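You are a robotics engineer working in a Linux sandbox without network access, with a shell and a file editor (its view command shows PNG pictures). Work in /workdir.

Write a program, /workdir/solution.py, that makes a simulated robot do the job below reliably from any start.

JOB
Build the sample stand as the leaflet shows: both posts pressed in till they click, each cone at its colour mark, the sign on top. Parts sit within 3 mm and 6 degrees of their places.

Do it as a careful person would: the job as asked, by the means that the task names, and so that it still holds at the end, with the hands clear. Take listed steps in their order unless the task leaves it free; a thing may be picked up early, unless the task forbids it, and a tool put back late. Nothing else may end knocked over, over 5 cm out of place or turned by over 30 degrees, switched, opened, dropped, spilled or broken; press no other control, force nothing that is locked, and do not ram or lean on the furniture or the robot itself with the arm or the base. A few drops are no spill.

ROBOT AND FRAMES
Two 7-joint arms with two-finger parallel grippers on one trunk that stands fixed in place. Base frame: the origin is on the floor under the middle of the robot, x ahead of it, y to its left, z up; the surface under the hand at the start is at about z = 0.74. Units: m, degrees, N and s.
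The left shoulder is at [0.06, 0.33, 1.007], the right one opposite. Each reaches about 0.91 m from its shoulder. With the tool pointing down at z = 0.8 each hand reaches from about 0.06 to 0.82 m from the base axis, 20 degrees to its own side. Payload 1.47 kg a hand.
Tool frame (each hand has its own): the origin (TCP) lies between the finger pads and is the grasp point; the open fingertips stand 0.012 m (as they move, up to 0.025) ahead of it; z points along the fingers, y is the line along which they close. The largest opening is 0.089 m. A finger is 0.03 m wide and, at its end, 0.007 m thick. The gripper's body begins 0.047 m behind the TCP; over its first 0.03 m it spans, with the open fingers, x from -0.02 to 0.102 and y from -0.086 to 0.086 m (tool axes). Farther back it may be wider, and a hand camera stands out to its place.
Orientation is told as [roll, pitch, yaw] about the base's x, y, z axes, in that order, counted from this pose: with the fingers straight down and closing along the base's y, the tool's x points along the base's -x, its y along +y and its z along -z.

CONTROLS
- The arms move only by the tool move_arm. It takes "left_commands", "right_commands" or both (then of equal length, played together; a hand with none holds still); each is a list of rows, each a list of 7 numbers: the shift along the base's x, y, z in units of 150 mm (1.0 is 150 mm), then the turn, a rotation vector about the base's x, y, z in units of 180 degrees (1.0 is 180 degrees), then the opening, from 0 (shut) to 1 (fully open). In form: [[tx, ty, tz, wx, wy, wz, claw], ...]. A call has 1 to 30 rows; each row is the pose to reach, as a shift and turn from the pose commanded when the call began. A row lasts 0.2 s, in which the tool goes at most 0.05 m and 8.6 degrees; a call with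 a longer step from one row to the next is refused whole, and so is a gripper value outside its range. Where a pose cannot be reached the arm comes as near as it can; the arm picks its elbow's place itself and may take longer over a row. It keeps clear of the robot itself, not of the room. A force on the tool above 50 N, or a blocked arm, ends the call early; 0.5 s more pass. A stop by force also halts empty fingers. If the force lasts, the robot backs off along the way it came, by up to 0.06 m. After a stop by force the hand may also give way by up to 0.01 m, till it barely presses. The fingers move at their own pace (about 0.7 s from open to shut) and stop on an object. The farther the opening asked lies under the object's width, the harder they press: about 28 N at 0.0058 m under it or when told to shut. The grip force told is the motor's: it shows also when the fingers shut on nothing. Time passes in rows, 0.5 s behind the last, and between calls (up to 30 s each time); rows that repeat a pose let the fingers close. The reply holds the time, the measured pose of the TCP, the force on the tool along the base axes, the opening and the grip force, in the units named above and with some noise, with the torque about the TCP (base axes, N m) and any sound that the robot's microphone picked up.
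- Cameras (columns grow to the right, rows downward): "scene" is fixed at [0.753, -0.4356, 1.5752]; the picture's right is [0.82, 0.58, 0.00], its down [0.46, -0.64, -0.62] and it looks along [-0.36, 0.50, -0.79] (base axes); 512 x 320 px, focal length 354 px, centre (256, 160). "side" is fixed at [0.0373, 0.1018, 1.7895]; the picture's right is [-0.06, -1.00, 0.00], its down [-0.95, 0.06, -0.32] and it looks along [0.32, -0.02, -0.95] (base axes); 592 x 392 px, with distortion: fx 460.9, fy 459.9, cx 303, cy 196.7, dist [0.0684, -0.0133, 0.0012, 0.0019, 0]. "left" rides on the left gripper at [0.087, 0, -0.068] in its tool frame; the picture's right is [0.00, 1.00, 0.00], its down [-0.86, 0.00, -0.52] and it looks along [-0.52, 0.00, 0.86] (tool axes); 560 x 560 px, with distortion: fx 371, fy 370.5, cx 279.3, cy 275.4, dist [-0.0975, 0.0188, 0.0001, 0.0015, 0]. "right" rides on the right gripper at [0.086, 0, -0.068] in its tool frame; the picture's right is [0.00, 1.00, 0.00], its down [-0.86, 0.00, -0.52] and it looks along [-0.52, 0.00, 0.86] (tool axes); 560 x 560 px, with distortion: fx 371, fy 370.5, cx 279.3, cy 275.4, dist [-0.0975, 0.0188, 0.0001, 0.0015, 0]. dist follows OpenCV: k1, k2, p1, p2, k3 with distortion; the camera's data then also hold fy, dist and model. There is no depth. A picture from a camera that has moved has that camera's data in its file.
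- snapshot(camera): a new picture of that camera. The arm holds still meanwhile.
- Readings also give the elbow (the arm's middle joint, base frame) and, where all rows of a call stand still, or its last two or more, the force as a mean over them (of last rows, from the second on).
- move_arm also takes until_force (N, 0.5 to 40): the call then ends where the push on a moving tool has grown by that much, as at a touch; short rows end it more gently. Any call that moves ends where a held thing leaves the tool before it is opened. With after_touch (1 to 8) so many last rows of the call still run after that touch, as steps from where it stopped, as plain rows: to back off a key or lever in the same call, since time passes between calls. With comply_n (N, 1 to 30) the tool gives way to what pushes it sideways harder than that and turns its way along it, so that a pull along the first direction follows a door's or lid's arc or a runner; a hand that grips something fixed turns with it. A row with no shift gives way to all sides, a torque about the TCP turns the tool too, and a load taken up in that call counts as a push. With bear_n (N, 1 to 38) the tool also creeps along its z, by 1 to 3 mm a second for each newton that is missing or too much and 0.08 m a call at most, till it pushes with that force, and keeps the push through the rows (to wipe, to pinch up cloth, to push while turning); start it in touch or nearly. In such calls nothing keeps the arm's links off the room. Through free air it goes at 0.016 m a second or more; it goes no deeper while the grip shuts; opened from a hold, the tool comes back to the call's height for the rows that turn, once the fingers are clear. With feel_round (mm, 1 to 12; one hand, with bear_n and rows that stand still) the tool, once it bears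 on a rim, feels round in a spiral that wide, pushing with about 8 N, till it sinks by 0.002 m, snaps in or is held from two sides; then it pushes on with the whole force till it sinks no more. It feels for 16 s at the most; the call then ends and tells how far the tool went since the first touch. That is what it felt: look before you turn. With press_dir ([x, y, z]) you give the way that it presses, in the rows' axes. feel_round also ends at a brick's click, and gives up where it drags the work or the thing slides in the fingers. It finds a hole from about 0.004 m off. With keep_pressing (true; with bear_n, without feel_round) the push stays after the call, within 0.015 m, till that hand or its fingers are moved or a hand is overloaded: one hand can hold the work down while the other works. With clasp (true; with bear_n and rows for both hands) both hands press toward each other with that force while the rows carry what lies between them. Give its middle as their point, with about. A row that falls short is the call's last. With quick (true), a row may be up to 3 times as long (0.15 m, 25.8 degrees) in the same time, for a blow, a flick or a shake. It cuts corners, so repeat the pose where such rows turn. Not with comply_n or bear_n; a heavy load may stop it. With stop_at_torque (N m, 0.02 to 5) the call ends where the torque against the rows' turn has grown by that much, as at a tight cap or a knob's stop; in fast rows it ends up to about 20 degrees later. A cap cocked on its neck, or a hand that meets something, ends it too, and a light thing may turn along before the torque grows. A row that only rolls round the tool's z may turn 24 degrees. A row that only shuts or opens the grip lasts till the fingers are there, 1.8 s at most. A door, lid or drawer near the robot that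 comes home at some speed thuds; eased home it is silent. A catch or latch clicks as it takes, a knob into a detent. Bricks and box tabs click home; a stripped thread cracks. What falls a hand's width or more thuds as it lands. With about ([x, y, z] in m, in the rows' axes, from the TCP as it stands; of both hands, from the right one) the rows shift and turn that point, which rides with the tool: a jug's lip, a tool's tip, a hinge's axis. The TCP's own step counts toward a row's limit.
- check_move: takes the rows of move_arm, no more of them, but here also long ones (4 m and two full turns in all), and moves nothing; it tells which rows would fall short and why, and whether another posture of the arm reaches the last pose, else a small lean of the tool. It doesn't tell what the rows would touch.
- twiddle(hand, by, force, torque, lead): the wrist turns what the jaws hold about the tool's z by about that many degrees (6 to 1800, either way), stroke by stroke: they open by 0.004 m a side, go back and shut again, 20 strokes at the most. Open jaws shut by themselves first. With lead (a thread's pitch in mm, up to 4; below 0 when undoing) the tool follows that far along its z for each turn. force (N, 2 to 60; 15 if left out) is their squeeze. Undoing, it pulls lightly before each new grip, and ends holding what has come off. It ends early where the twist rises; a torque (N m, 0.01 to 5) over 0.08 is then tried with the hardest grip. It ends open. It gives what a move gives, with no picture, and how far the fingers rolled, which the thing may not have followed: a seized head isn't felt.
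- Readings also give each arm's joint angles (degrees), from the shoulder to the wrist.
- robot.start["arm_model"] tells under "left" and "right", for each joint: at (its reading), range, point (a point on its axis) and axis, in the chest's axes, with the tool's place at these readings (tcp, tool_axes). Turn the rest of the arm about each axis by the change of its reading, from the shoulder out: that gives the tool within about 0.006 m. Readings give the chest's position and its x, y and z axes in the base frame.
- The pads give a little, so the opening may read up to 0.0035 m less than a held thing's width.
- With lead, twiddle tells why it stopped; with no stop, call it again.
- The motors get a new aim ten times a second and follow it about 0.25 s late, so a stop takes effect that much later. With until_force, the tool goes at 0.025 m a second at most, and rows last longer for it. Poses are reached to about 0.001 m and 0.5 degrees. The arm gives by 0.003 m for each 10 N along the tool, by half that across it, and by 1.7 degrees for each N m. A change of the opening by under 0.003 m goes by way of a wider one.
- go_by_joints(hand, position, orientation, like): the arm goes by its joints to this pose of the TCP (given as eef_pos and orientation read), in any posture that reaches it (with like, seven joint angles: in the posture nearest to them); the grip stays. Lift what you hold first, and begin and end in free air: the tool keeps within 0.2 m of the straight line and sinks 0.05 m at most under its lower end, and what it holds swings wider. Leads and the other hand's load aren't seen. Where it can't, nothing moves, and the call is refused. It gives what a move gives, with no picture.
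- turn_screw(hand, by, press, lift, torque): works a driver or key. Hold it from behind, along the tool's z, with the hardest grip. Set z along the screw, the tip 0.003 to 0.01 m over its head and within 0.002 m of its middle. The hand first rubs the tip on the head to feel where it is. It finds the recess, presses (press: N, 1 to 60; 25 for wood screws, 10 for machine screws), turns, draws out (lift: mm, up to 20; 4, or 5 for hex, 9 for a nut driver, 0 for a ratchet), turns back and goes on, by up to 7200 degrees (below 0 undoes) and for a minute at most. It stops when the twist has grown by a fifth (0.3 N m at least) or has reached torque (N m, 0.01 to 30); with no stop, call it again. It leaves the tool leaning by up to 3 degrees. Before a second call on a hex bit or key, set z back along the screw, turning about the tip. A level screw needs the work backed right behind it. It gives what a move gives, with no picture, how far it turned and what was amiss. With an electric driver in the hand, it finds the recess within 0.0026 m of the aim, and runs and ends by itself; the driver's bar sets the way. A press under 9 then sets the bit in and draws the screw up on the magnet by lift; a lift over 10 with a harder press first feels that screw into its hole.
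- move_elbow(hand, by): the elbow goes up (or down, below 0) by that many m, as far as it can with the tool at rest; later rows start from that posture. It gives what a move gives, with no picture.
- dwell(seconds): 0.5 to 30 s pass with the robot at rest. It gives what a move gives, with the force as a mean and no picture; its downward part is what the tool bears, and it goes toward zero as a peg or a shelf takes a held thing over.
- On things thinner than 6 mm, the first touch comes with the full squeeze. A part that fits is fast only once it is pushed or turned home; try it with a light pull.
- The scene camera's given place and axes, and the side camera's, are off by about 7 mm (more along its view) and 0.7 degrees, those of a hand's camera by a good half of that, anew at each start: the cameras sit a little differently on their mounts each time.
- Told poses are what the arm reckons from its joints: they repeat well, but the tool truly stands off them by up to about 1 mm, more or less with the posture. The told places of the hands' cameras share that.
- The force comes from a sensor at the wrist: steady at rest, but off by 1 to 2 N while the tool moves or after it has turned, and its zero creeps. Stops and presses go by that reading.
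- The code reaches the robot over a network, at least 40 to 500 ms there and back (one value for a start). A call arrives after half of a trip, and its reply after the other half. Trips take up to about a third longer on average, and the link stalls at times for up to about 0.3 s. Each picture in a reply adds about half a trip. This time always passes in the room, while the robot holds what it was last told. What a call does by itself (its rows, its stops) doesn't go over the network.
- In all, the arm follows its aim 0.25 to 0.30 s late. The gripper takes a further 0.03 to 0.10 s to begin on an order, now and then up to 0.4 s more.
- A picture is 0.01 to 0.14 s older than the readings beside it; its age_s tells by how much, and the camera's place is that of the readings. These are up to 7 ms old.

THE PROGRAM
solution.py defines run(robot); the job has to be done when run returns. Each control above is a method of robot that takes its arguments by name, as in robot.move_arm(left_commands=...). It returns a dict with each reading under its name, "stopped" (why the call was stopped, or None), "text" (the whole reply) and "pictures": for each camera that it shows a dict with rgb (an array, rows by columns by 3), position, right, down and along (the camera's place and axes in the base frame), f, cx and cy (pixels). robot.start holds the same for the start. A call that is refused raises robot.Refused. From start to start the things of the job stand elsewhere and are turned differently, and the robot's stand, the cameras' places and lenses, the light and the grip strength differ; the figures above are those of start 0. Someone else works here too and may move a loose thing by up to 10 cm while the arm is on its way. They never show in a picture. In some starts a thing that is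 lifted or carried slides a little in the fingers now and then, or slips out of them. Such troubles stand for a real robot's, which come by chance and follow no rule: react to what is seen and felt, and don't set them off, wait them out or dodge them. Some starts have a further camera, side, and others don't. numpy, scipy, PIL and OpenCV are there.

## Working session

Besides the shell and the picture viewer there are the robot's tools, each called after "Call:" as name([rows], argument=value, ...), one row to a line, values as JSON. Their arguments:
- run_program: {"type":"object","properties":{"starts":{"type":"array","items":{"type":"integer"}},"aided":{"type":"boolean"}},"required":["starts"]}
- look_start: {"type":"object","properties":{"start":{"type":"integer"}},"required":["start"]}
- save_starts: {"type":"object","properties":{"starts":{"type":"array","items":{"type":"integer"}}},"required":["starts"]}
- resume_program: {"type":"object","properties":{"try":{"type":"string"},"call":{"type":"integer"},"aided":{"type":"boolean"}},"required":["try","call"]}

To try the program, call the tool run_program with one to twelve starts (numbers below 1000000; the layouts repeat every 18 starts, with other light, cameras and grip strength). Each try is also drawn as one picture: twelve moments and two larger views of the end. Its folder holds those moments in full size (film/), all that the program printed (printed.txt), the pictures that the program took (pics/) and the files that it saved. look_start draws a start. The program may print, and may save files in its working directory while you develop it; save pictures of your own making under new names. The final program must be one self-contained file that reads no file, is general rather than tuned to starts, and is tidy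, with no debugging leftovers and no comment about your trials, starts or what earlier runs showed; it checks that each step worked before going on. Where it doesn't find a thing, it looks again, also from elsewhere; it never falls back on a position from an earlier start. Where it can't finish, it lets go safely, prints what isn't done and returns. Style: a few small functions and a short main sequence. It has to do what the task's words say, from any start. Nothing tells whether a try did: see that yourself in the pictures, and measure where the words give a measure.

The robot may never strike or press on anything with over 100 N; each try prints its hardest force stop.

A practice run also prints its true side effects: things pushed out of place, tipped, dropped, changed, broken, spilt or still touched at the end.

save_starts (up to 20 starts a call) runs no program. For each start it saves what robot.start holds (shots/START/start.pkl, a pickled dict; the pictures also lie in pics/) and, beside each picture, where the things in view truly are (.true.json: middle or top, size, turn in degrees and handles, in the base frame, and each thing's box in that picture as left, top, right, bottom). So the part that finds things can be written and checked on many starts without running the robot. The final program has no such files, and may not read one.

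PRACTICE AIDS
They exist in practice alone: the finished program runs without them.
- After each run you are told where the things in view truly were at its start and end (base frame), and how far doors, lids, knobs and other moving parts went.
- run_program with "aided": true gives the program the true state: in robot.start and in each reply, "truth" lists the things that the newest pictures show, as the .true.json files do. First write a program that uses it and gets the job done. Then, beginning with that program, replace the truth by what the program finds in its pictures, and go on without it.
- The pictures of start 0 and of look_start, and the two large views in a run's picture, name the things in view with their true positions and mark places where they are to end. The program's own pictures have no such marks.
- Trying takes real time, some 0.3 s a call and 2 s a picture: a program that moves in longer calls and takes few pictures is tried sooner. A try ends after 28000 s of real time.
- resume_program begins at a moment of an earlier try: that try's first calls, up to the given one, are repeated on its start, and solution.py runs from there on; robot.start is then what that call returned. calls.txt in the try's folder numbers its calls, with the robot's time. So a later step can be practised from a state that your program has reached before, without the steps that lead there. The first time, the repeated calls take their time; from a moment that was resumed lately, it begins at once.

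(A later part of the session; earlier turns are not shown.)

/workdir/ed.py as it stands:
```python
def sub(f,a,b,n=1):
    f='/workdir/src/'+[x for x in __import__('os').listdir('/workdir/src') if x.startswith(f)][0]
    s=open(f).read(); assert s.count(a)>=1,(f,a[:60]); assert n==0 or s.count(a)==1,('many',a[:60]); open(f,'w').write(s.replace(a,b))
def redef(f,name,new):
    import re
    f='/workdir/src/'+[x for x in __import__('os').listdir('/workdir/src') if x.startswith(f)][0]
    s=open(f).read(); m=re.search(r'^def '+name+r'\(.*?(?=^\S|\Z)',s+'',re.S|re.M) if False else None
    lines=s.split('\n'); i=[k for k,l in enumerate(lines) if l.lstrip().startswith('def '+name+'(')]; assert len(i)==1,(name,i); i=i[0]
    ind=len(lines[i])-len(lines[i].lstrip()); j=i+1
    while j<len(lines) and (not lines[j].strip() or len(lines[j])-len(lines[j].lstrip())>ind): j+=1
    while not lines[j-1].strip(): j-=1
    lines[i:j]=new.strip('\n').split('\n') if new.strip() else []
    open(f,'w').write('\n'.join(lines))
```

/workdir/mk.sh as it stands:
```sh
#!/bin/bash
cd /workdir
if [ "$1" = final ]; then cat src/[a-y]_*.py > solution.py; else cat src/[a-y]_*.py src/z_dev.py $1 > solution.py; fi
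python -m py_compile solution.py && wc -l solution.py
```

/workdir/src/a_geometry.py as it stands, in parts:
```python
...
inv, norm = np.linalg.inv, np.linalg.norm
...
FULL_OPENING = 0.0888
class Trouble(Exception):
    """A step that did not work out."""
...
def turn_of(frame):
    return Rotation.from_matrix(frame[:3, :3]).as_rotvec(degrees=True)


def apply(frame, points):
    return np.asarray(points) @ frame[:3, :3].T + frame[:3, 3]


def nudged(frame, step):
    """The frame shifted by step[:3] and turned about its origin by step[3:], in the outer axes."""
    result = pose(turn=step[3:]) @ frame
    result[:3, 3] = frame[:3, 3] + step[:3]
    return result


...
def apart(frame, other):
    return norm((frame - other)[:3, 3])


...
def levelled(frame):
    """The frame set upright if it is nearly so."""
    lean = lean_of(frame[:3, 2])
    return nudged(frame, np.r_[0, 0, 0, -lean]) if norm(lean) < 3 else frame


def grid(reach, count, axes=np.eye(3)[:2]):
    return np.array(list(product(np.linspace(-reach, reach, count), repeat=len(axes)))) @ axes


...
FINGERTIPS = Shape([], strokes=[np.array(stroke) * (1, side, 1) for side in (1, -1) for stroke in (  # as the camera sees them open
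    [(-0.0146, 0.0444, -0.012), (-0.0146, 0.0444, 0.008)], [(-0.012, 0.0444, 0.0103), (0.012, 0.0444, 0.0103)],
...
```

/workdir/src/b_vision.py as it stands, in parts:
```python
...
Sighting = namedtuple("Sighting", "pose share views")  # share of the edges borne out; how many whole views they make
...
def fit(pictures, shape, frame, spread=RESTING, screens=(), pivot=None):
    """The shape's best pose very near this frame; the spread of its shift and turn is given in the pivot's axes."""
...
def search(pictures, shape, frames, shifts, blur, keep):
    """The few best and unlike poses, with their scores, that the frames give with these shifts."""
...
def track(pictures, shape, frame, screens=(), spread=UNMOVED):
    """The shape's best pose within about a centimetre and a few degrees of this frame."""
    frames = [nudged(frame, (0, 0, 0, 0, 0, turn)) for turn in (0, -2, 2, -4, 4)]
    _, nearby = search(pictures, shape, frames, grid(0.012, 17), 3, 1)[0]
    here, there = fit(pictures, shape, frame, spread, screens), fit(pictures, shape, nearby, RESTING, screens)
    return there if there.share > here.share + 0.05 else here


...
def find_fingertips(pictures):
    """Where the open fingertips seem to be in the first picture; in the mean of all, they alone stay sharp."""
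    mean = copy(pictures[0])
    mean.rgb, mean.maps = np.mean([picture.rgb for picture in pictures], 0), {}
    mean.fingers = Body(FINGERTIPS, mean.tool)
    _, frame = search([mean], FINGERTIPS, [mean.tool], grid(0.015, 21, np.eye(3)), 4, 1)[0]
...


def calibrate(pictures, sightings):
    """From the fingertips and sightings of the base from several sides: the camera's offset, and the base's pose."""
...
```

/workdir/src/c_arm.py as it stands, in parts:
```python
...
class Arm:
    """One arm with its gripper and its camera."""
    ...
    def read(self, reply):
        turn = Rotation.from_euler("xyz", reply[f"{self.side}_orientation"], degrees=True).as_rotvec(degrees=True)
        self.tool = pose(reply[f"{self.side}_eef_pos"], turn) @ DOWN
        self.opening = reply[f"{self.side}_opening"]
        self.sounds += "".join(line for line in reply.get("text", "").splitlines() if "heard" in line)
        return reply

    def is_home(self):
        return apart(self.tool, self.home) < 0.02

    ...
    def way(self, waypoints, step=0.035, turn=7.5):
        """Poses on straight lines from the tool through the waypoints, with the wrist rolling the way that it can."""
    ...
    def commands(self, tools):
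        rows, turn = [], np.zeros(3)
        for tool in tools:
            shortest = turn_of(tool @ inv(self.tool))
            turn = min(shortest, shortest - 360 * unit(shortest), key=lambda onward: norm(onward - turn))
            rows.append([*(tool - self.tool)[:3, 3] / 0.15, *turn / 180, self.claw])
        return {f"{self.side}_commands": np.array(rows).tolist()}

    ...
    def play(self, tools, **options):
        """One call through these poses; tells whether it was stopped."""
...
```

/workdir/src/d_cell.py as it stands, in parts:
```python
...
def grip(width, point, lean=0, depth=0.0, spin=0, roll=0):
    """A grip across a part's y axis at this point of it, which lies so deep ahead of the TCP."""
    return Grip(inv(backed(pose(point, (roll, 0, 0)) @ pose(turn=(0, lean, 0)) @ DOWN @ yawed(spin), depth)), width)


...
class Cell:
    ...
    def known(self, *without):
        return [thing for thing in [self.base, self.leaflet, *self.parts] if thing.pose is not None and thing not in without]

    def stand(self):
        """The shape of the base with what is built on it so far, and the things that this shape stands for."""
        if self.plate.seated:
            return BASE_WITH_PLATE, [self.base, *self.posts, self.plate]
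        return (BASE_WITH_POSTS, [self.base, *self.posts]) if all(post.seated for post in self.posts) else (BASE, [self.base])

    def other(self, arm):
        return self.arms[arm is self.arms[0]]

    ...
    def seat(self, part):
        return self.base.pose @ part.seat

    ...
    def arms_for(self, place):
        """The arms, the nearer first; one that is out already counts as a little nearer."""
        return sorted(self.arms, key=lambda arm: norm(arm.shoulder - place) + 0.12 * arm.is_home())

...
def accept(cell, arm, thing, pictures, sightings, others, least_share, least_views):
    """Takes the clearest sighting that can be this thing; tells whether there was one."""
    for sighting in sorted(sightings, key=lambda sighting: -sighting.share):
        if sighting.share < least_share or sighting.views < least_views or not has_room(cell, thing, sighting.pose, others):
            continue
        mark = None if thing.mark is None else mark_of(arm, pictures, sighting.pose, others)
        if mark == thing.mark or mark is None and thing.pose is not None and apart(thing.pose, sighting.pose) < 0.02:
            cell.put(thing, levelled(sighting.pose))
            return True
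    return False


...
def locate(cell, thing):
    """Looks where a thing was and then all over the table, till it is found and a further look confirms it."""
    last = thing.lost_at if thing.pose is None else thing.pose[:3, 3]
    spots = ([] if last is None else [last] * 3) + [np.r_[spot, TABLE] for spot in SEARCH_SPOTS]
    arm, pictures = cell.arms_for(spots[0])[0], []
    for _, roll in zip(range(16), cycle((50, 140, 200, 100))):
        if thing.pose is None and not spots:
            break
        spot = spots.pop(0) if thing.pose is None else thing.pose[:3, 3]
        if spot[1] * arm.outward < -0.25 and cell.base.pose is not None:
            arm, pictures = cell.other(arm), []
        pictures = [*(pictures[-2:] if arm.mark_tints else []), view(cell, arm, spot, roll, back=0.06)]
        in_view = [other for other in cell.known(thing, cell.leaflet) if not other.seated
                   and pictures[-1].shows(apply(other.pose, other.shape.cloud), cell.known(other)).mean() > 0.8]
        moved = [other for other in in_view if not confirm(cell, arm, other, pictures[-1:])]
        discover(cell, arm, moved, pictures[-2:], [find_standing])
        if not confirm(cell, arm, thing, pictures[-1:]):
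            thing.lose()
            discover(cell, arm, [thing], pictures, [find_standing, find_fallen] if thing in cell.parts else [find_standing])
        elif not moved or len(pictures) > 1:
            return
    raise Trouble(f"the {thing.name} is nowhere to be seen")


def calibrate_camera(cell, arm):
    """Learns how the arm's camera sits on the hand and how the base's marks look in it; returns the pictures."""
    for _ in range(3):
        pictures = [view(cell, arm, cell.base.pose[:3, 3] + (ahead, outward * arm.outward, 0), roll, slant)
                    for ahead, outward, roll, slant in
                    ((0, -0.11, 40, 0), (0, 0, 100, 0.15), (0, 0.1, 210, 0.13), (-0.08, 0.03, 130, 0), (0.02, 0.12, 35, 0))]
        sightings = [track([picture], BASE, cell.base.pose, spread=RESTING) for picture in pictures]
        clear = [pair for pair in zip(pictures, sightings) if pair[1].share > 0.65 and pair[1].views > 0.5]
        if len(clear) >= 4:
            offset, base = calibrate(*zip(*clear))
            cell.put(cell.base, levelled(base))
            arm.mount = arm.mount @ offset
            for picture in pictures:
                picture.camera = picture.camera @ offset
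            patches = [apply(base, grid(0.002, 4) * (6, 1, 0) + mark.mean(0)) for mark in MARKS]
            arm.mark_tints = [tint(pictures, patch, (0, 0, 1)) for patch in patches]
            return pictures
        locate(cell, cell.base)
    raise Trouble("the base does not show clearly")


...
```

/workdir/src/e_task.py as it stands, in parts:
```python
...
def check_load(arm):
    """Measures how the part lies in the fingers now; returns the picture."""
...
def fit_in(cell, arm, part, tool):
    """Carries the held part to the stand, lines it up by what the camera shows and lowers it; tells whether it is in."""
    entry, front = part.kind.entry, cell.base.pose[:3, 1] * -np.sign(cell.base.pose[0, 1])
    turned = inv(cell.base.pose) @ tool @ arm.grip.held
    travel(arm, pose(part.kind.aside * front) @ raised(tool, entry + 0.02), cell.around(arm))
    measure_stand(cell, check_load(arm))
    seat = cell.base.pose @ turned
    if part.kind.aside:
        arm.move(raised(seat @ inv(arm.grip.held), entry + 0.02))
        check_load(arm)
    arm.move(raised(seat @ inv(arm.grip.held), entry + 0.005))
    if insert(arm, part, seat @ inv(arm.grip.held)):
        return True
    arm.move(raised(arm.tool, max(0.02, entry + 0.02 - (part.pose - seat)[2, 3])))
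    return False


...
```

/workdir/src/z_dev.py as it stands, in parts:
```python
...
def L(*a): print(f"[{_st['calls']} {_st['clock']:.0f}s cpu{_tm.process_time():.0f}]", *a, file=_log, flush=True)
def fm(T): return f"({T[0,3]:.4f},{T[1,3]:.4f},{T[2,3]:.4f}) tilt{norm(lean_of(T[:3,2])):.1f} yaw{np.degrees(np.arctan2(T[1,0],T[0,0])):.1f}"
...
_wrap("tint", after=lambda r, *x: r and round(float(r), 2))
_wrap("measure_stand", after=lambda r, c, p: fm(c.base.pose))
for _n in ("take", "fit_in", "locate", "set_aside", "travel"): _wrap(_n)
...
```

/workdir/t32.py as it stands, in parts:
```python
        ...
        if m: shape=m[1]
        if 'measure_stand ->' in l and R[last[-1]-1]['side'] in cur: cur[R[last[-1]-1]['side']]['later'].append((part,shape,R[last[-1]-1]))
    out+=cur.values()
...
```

View /workdir/v/a.png

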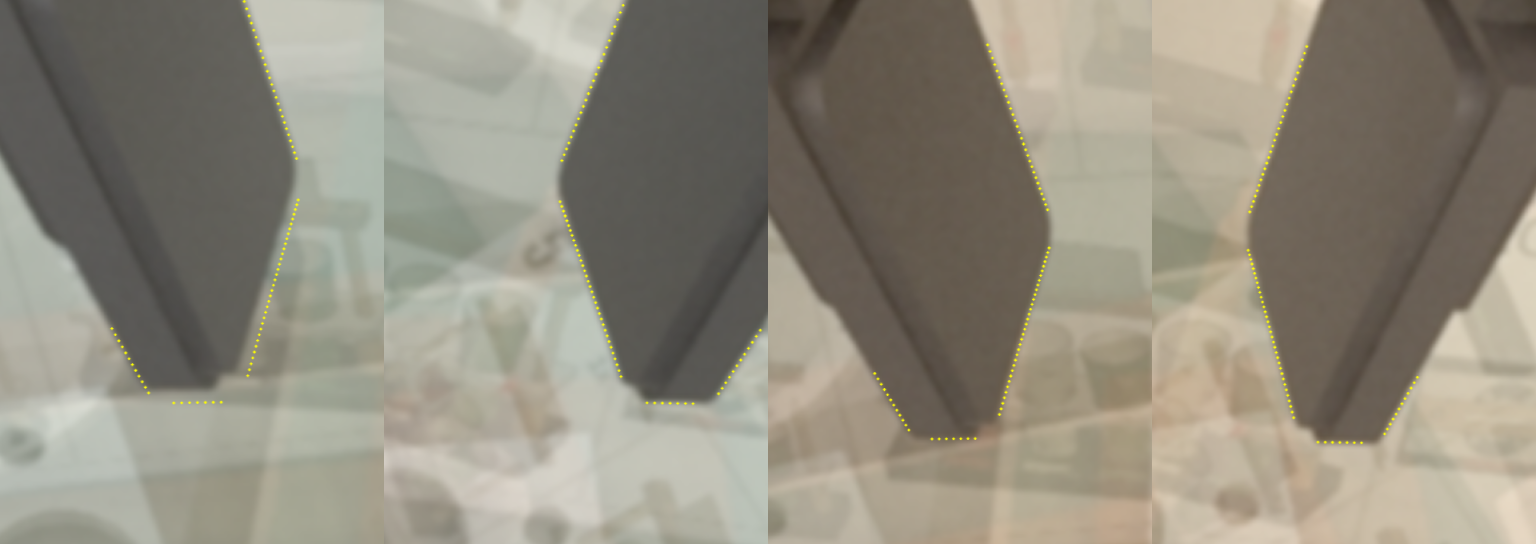

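```bash
cd /workdir && python - <<'E'
from ed import *
sub('b','''    _, frame = search([mean], FINGERTIPS, [mean.tool], grid(0.015, 21, np.eye(3)), 4, 1)[0]
    return fit([mean], FINGERTIPS, frame, (0.004, 0.004, 0.004, 1, 1, 1))
''','''    _, frame = search([mean], FINGERTIPS, [mean.tool], grid(0.015, 21, np.eye(3)), 4, 1)[0]
    for _ in range(3):
        frame, share, views = fit([mean], FINGERTIPS, frame, (0.004, 0.004, 0.004, 1, 1, 1))
    return Sighting(frame, share, views)
''')
sub('d','''        if mark == thing.mark or mark is None and thing.pose is not None and apart(thing.pose, sighting.pose) < 0.02:
            cell.put(thing, levelled(sighting.pose))
''','''        if mark == thing.mark or mark is None and thing.pose is not None and apart(thing.pose, sighting.pose) < 0.02:
            cell.put(thing, levelled(sighting.pose), 0.1 if thing is cell.base else 1)
''')
redef('d','put','''
    def put(self, thing, frame, weight=1.0):
        """Notes where a thing is, with this weight if it has hardly moved; what sits in the base goes with the base."""
        if thing.pose is not None and abs(apply(frame - thing.pose, thing.shape.cloud)).max() < 0.004:
            frame = nudged(thing.pose, weight * np.r_[(frame - thing.pose)[:3, 3], turn_of(frame @ inv(thing.pose))])
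        thing.pose = frame
        for part in self.parts:
            if part.seated:
                part.pose = self.seat(part)
''')
sub('d','''            cell.put(cell.base, levelled(base))
''','''            cell.put(cell.base, levelled(base), 0.5 if cell.other(arm).mark_tints else 1)
''')
redef('e','measure_stand','''
def measure_stand(cell, picture, weight):
    shape, members = cell.stand()
    sighting = track([picture], shape, cell.base.pose, cell.known(*members))
    if sighting.share > 0.5:
        cell.put(cell.base, levelled(sighting.pose), weight)
    elif sighting.views > 0.1:
        locate(cell, cell.base)
        raise Trouble("the base was not where it had been")
''')
sub('e','measure_stand(cell, check_load(arm))','measure_stand(cell, check_load(arm), 0.4 if part.kind.aside else 0.7)')
sub('z','lambda r, c, p: fm(c.base.pose)','lambda r, c, *p: fm(c.base.pose)')
sub('d','''        """The arms, the nearer first; one that is out already counts as a little nearer."""
        return sorted(self.arms, key=lambda arm: norm(arm.shoulder - place) + 0.12 * arm.is_home())''',
'''        """The free arms, the nearer first; one that is out already counts as a little nearer."""
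        return sorted((arm for arm in self.arms if not arm.part), key=lambda arm: norm(arm.shoulder - place) + 0.12 * arm.is_home())''')
sub('d','''        if spot[1] * arm.outward < -0.25 and cell.base.pose is not None:
''','''        if spot[1] * arm.outward < -0.25 and arm.mark_tints and not cell.other(arm).part:
''')
sub('d','''if not other.seated
''','''if not other.seated and other is not cell.other(arm).part
''')
E
cat > drop.py <<'E'

# ---- practice only: lets parts fall during the carry
_rng = np.random.default_rng(int(_tm.time() * 1000) % 2**31); _dropped = set(); _DROP = {"post": 0.5, "hole": 0.6, "cone": 0.4, "sign": 0.8}
_commands = Arm.commands; _fit_in = fit_in; _travel = travel
def fit_in(cell, arm, part, tool):
    if part.name not in _dropped:
        _dropped.add(part.name); _st["drop"] = _rng.uniform(0.25, 0.95) if _rng.random() < _DROP[part.name[:4]] else None
    return _fit_in(cell, arm, part, tool)
_move = Arm.move
def _move2(s, *w):
    f = _st.pop("drop", None)
    if f is not None and s.part:
        tools = (s.way(w) + [w[-1]] * 2); k = min(int(f * (len(tools) - 2)), 21); tools = (tools + [w[-1]] * 3)[:k + 4]
        rows = s.commands(tools)[f"{s.side}_commands"]
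        for r in rows[max(0, k - 1):k + 2]: r[6] = min(1, (s.opening + 0.02) / FULL_OPENING)
        L("DROP", s.part.name, round(f, 2), fm(tools[k] @ s.grip.held)); print("DROP", s.part.name, round(f, 2), end="; ")
        s.read(s.robot.move_arm(**{f"{s.side}_commands": rows})); s.play([s.tool])
    return _move(s, *w)
Arm.move = _move2
E
./mk.sh drop.py; python t33.py 2>&1 | grep "^now\|Error" ; grep -n "arm.mark_tints and not" -B3 -A8 src/d_cell.py
```

```text
1207 solution.py
now base [ 0.1   0.05 -0.01 -0.01] [0.43 0.45 0.79 0.06] cone 0.64/1.2 hole 0.89/1.3 post 0.58/1.0 sign 0.79/1.4
AssertionError: np.r_[0.007,
176-        if thing.pose is None and not spots:
177-            break
178-        spot = spots.pop(0) if thing.pose is None else thing.pose[:3, 3]
179:        if spot[1] * arm.outward < -0.25 and arm.mark_tints and not cell.other(arm).part:
180-            arm, pictures = cell.other(arm), []
181-        pictures = [*(pictures[-2:] if arm.mark_tints else []), view(cell, arm, spot, roll, back=0.06)]
182-        in_view = [other for other in cell.known(thing, cell.leaflet) if not other.seated and other is not cell.other(arm).part
183-                   and pictures[-1].shows(apply(other.pose, other.shape.cloud), cell.known(other)).mean() > 0.8]
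184-        moved = [other for other in in_view if not confirm(cell, arm, other, pictures[-1:])]
185-        discover(cell, arm, moved, pictures[-2:], [find_standing])
186-        if not confirm(cell, arm, thing, pictures[-1:]):
187-            thing.lose()
```

```bash
cd /workdir && ls && wc -l src/*.py && cat mk.sh drop.py && cat src/a_geometry.py
```

```text
__pycache__
calsets.pkl
drop.py
dv.py
ed.py
extra.py
lg.sh
lib0.py
m4.pkl
mk.sh
mont.py
mounts.pkl
pics
res.py
runs
shots
solution.py
src
src_008
src_012
start0
t1.py
t10.py
t11.py
t12.py
t13.py
t14.py
t15.py
t16.py
t17.py
t18.py
t19.py
t2.py
t20.py
t21.py
t22.py
t23.py
t24.py
t25.py
t26.py
t27.py
t28.py
t29.py
t3.py
t30.py
t31.py
t32.py
t33.py
t34.py
t35.py
t4.py
t5.py
t6.py
t7.py
t8.py
t9.py
tab.py
tl.py
v
  236 src/a_geometry.py
  254 src/b_vision.py
  142 src/c_arm.py
  230 src/d_cell.py
  262 src/e_task.py
   64 src/z_dev.py
 1188 total
#!/bin/bash
cd /workdir
if [ "$1" = final ]; then cat src/[a-y]_*.py > solution.py; else cat src/[a-y]_*.py src/z_dev.py $1 > solution.py; fi
python -m py_compile solution.py && wc -l solution.py

# ---- practice only: lets parts fall during the carry
_rng = np.random.default_rng(int(_tm.time() * 1000) % 2**31); _dropped = set(); _DROP = {"post": 0.5, "hole": 0.6, "cone": 0.4, "sign": 0.8}
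_commands = Arm.commands; _fit_in = fit_in; _travel = travel
def fit_in(cell, arm, part, tool):
    if part.name not in _dropped:
        _dropped.add(part.name); _st["drop"] = _rng.uniform(0.25, 0.95) if _rng.random() < _DROP[part.name[:4]] else None
    return _fit_in(cell, arm, part, tool)
_move = Arm.move
def _move2(s, *w):
    f = _st.pop("drop", None)
    if f is not None and s.part:
        tools = (s.way(w) + [w[-1]] * 2); k = min(int(f * (len(tools) - 2)), 21); tools = (tools + [w[-1]] * 3)[:k + 4]
        rows = s.commands(tools)[f"{s.side}_commands"]
        for r in rows[max(0, k - 1):k + 2]: r[6] = min(1, (s.opening + 0.02) / FULL_OPENING)
        L("DROP", s.part.name, round(f, 2), fm(tools[k] @ s.grip.held)); print("DROP", s.part.name, round(f, 2), end="; ")
        s.read(s.robot.move_arm(**{f"{s.side}_commands": rows})); s.play([s.tool])
    return _move(s, *w)
Arm.move = _move2
"""Builds the sample stand: posts into the base, then the hole plate, the cones and the sign.

Every part is found by fitting its known shape to the edges in the hand cameras' pictures.
Poses are 4 x 4 matrices; lengths are in m and angles in degrees.
"""
from collections import namedtuple
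from copy import copy
from functools import lru_cache
from itertools import cycle, product

import cv2
import numpy as np
from scipy.optimize import least_squares
from scipy.spatial.transform import Rotation

inv, norm = np.linalg.inv, np.linalg.norm

TABLE = 0.740
BOARD = TABLE + 0.012
FULL_OPENING = 0.0888


class Trouble(Exception):
    """A step that did not work out."""


# ---------------------------------------------------------------- poses

def pose(shift=(0, 0, 0), turn=(0, 0, 0)):
    """A pose from a shift and a rotation vector."""
    result = np.eye(4)
    result[:3, :3] = cv2.Rodrigues(np.radians(np.asarray(turn, float)))[0]
    result[:3, 3] = shift
    return result


def yawed(angle):
    return pose(turn=(0, 0, angle))


def turn_of(frame):
    return Rotation.from_matrix(frame[:3, :3]).as_rotvec(degrees=True)


def apply(frame, points):
    return np.asarray(points) @ frame[:3, :3].T + frame[:3, 3]


def nudged(frame, step):
    """The frame shifted by step[:3] and turned about its origin by step[3:], in the outer axes."""
    result = pose(turn=step[3:]) @ frame
    result[:3, 3] = frame[:3, 3] + step[:3]
    return result


def raised(frame, height):
    return pose((0, 0, height)) @ frame


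def backed(tool, distance):
    return tool @ pose((0, 0, -distance))


def apart(frame, other):
    return norm((frame - other)[:3, 3])


def unit(vectors):
    return vectors / np.maximum(norm(vectors, axis=-1, keepdims=True), 1e-12)


def lean_of(direction):
    """The shortest turn from straight up to this direction, as a rotation vector."""
    return unit(np.cross((0, 0, 1), direction)) * np.degrees(np.arccos(np.clip(direction[2], -1, 1)))


def levelled(frame):
    """The frame set upright if it is nearly so."""
    lean = lean_of(frame[:3, 2])
    return nudged(frame, np.r_[0, 0, 0, -lean]) if norm(lean) < 3 else frame


def grid(reach, count, axes=np.eye(3)[:2]):
    return np.array(list(product(np.linspace(-reach, reach, count), repeat=len(axes)))) @ axes


DOWN = pose(turn=(0, 180, 0))


# ---------------------------------------------------------------- shapes

def rectangle(x, y, z):
    return np.array([(x[0], y[0], z), (x[1], y[0], z), (x[1], y[1], z), (x[0], y[1], z)], float)


def circle(radius, z, x=0.0, sides=32):
    angles = np.linspace(0, 2 * np.pi, sides, endpoint=False)
    return np.c_[x + radius * np.cos(angles), radius * np.sin(angles), np.full(sides, z)]


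def block(length, width, low, high):
    return [rectangle((-length / 2, length / 2), (-width / 2, width / 2), z) for z in (low, high)]


class Shape:
    """Convex solids, each a stack of level polygons; outlines that lie on their top faces; strokes that always show."""

    def __init__(self, solids, outlines=(), strokes=(), spacing=0.002):
        self.planes, lines, up = [], [], np.array([0, 0, 1.0])
        for rings in solids:
            count = len(rings[0])
            sides = [unit(np.cross(np.roll(low, -1, 0) - low, high - low)) for low, high in zip(rings, rings[1:])]
            normals = np.vstack([*sides, -up, up])
            self.planes.append((normals, (np.vstack(rings) @ normals.T).max(0)))
            faces = [np.tile(-up, (count, 1)), *sides, np.tile(up, (count, 1))]
            for k, ring in enumerate(rings):
                lines += zip(ring, np.roll(ring, -1, 0), faces[k], faces[k + 1], [k in (0, len(sides))] * count)
            for low, high, side in zip(rings, rings[1:], sides):
                lines += zip(low, high, side, np.roll(side, 1, 0), [count == 4] * count)
        for ring in outlines:
            lines += [(a, b, up, up, True) for a, b in zip(ring, np.roll(ring, -1, 0))]
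        for stroke in strokes:
            lines += [(a, b, up, -up, True) for a, b in zip(stroke, stroke[1:])]
        samples = []
        for a, b, *faces in lines:
            count = max(1, round(norm(b - a) / spacing))
            samples += [(a + (b - a) * (k + 0.5) / count, b - a, *faces) for k in range(count)]
        self.points, tangents, *faces, self.sharp = map(np.array, zip(*samples))
        self.tangents = unit(tangents)
        self.faces = [(normals, np.sum(normals * self.points, 1)) for normals in faces]
        self.long_axis = np.ptp(self.points, axis=0).argmax()
        self.lengthwise = abs(self.tangents[:, self.long_axis]) > 0.99
        cores = [np.linspace(rings[0].mean(0), rings[-1].mean(0), 7)[1:-1] for rings in solids]
        self.cloud = np.vstack([self.points[np.unique(np.rint(self.points / 0.006), axis=0, return_index=True)[1]], *cores])

    def distance(self, points):
        """How far the points lie outside the shape, at least; below zero inside."""
        return np.min([(points @ normals.T - offsets).max(-1) for normals, offsets in self.planes], 0)

    def hides(self, points, eye, margin=-0.0004):
        """Which of the points the shape hides from the eye."""
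        hidden = np.zeros(len(points), bool)
        for normals, offsets in self.planes:
            rate = (eye - points) @ normals.T + 1e-12
            crossing = (offsets + margin - points @ normals.T) / rate
            hidden |= np.where(rate < 0, crossing, 0).max(1) < np.where(rate > 0, crossing, 1).min(1)
        return hidden

    def edges(self, eye, count):
        """The numbers of about so many points on the edges that the eye sees."""
        front_a, front_b = (normals @ eye > offsets for normals, offsets in self.faces)
        shown = np.flatnonzero((front_a != front_b) | (front_a & self.sharp))
        shown = shown[::max(1, len(shown) // count)]
        return shown[~self.hides(self.points[shown], eye)] if len(self.planes) > 1 else shown


Body = namedtuple("Body", "shape pose")


def lowest(body):
    return apply(body.pose, body.shape.cloud)[:, 2].min()


def clearance(body, others, enough=0.03):
    """About how far a body is from the nearest of the others; below zero where they overlap."""
    own, least = apply(body.pose, body.shape.cloud), enough
    for other in others:
        theirs = apply(other.pose, other.shape.cloud)
        for points, solid, corners in ((own, other, theirs), (theirs, body, own)):
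            near = points[np.all((points > corners.min(0) - enough) & (points < corners.max(0) + enough), 1)]
            least = solid.shape.distance(apply(inv(solid.pose), near)).min(initial=least)
    return least


def post_solids(x=0.0, z=0.0):
    """Peg, collar, shaft and pin, from their radii and heights."""
    return [[circle(radius, z + height, x, 24) for radius, height in profile] for profile in (
        ((0.0048, -0.0815), (0.006, -0.0785), (0.006, -0.0675)),
        ((0.011, -0.0675), (0.011, -0.0225)),
        ((0.0065, -0.0225), (0.0065, 0.0655), (0.0053, 0.0675)),
        ((0.0037, 0.0675), (0.0037, 0.0785), (0.0025, 0.0815)))]


POST_PLACES, CONE_PLACES = (0.108, -0.108), (0, -0.062, 0.062)  # along the base
POST_LEVEL, PLATE_LEVEL, CONE_LEVEL, SIGN_LEVEL = 0.0775, 0.059, 0.060, 0.171  # over the middle of the base
SLAB = block(0.256, 0.080, -0.01, 0.01)
MARKS = [rectangle((x - 0.0195, x + 0.0195), (-0.036, -0.026), 0.01) for x in CONE_PLACES]
BASE = Shape([SLAB], MARKS + [circle(0.0063, 0.01, x) for x in POST_PLACES])
POST = Shape(post_solids())
HOLES = [circle(0.023, 0.004, x) for x in CONE_PLACES]
PLATE = Shape([block(0.248, 0.058, -0.004, 0.004)], HOLES + [circle(0.007, 0.004, x) for x in POST_PLACES])
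FRAME = [SLAB] + [solid for x in POST_PLACES for solid in post_solids(x, POST_LEVEL)[1:]]
BASE_WITH_POSTS = Shape(FRAME, MARKS)
BASE_WITH_PLATE = Shape(FRAME + [block(0.248, 0.058, PLATE_LEVEL - 0.004, PLATE_LEVEL + 0.004)],
                        MARKS + [hole + (0, 0, PLATE_LEVEL) for hole in HOLES])
CONE = Shape([(circle(0.0163, -0.05, sides=64), circle(0.0275, 0.05, sides=64))], [circle(0.0263, 0.05, sides=64)])
SIGN = Shape([block(0.248, 0.022, -0.026, -0.014), block(0.180, 0.0043, -0.014, 0.026)],
             [circle(0.004, -0.014, x, 16) for x in POST_PLACES])
LEAFLET = Shape([(rectangle((-0.21, 0.21), (-0.0965, 0.0965), -0.1325), rectangle((-0.21, 0.21), (0.064, 0.066), 0.1325))],
                spacing=0.005)


FINGERTIPS = Shape([], strokes=[np.array(stroke) * (1, side, 1) for side in (1, -1) for stroke in (  # as the camera sees them open
    [(-0.0146, 0.0444, -0.012), (-0.0146, 0.0444, 0.008)], [(-0.012, 0.0444, 0.0103), (0.012, 0.0444, 0.0103)],
    [(0.0136, 0.0464, 0.0115), (0.0136, 0.0514, 0.0115)], [(0.0136, 0.0528, 0.0105), (0.0136, 0.0528, 0.002)])], spacing=0.0007)


def finger_length(opening):
    """How far the fingertips stand ahead of the TCP; they move ahead as they close."""
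    return np.sqrt(0.055 ** 2 - (opening / 2 - 0.009) ** 2) - 0.030


def finger_solids(opening):
    """The fingers and their links, in the tool's axes."""
    tip, solids = finger_length(opening), []
    for side in (-1, 1):
        def section(half_width, thickness, z):
            return rectangle((-half_width, half_width), sorted((side * opening / 2, side * (opening / 2 + thickness))), z)
        solids += [(section(0.015, 0.015, tip - 0.035), section(0.015, 0.007, tip)),
                   (section(0.02, 0.045, -0.06), section(0.017, 0.03, tip - 0.035))]
    return solids


@lru_cache(maxsize=None)
def hand_shape(millimetres):
    """The fingers at this opening, with the gripper's body, the camera and the wrist."""
    camera = [rectangle((0.02, 0.102), (-0.025, 0.025), z) for z in (-0.11, -0.05)]
    wrist = [circle(0.07, z, sides=12) for z in (-0.32, -0.17)]
    body = [block(0.04, 0.16, -0.077, -0.05), block(0.08, 0.11, -0.17, -0.07)]
    return Shape(finger_solids(millimetres / 1000) + body + [camera, wrist], spacing=0.004)


def hand(tool, opening):
    return Body(hand_shape(round(opening * 1000)), tool)
```

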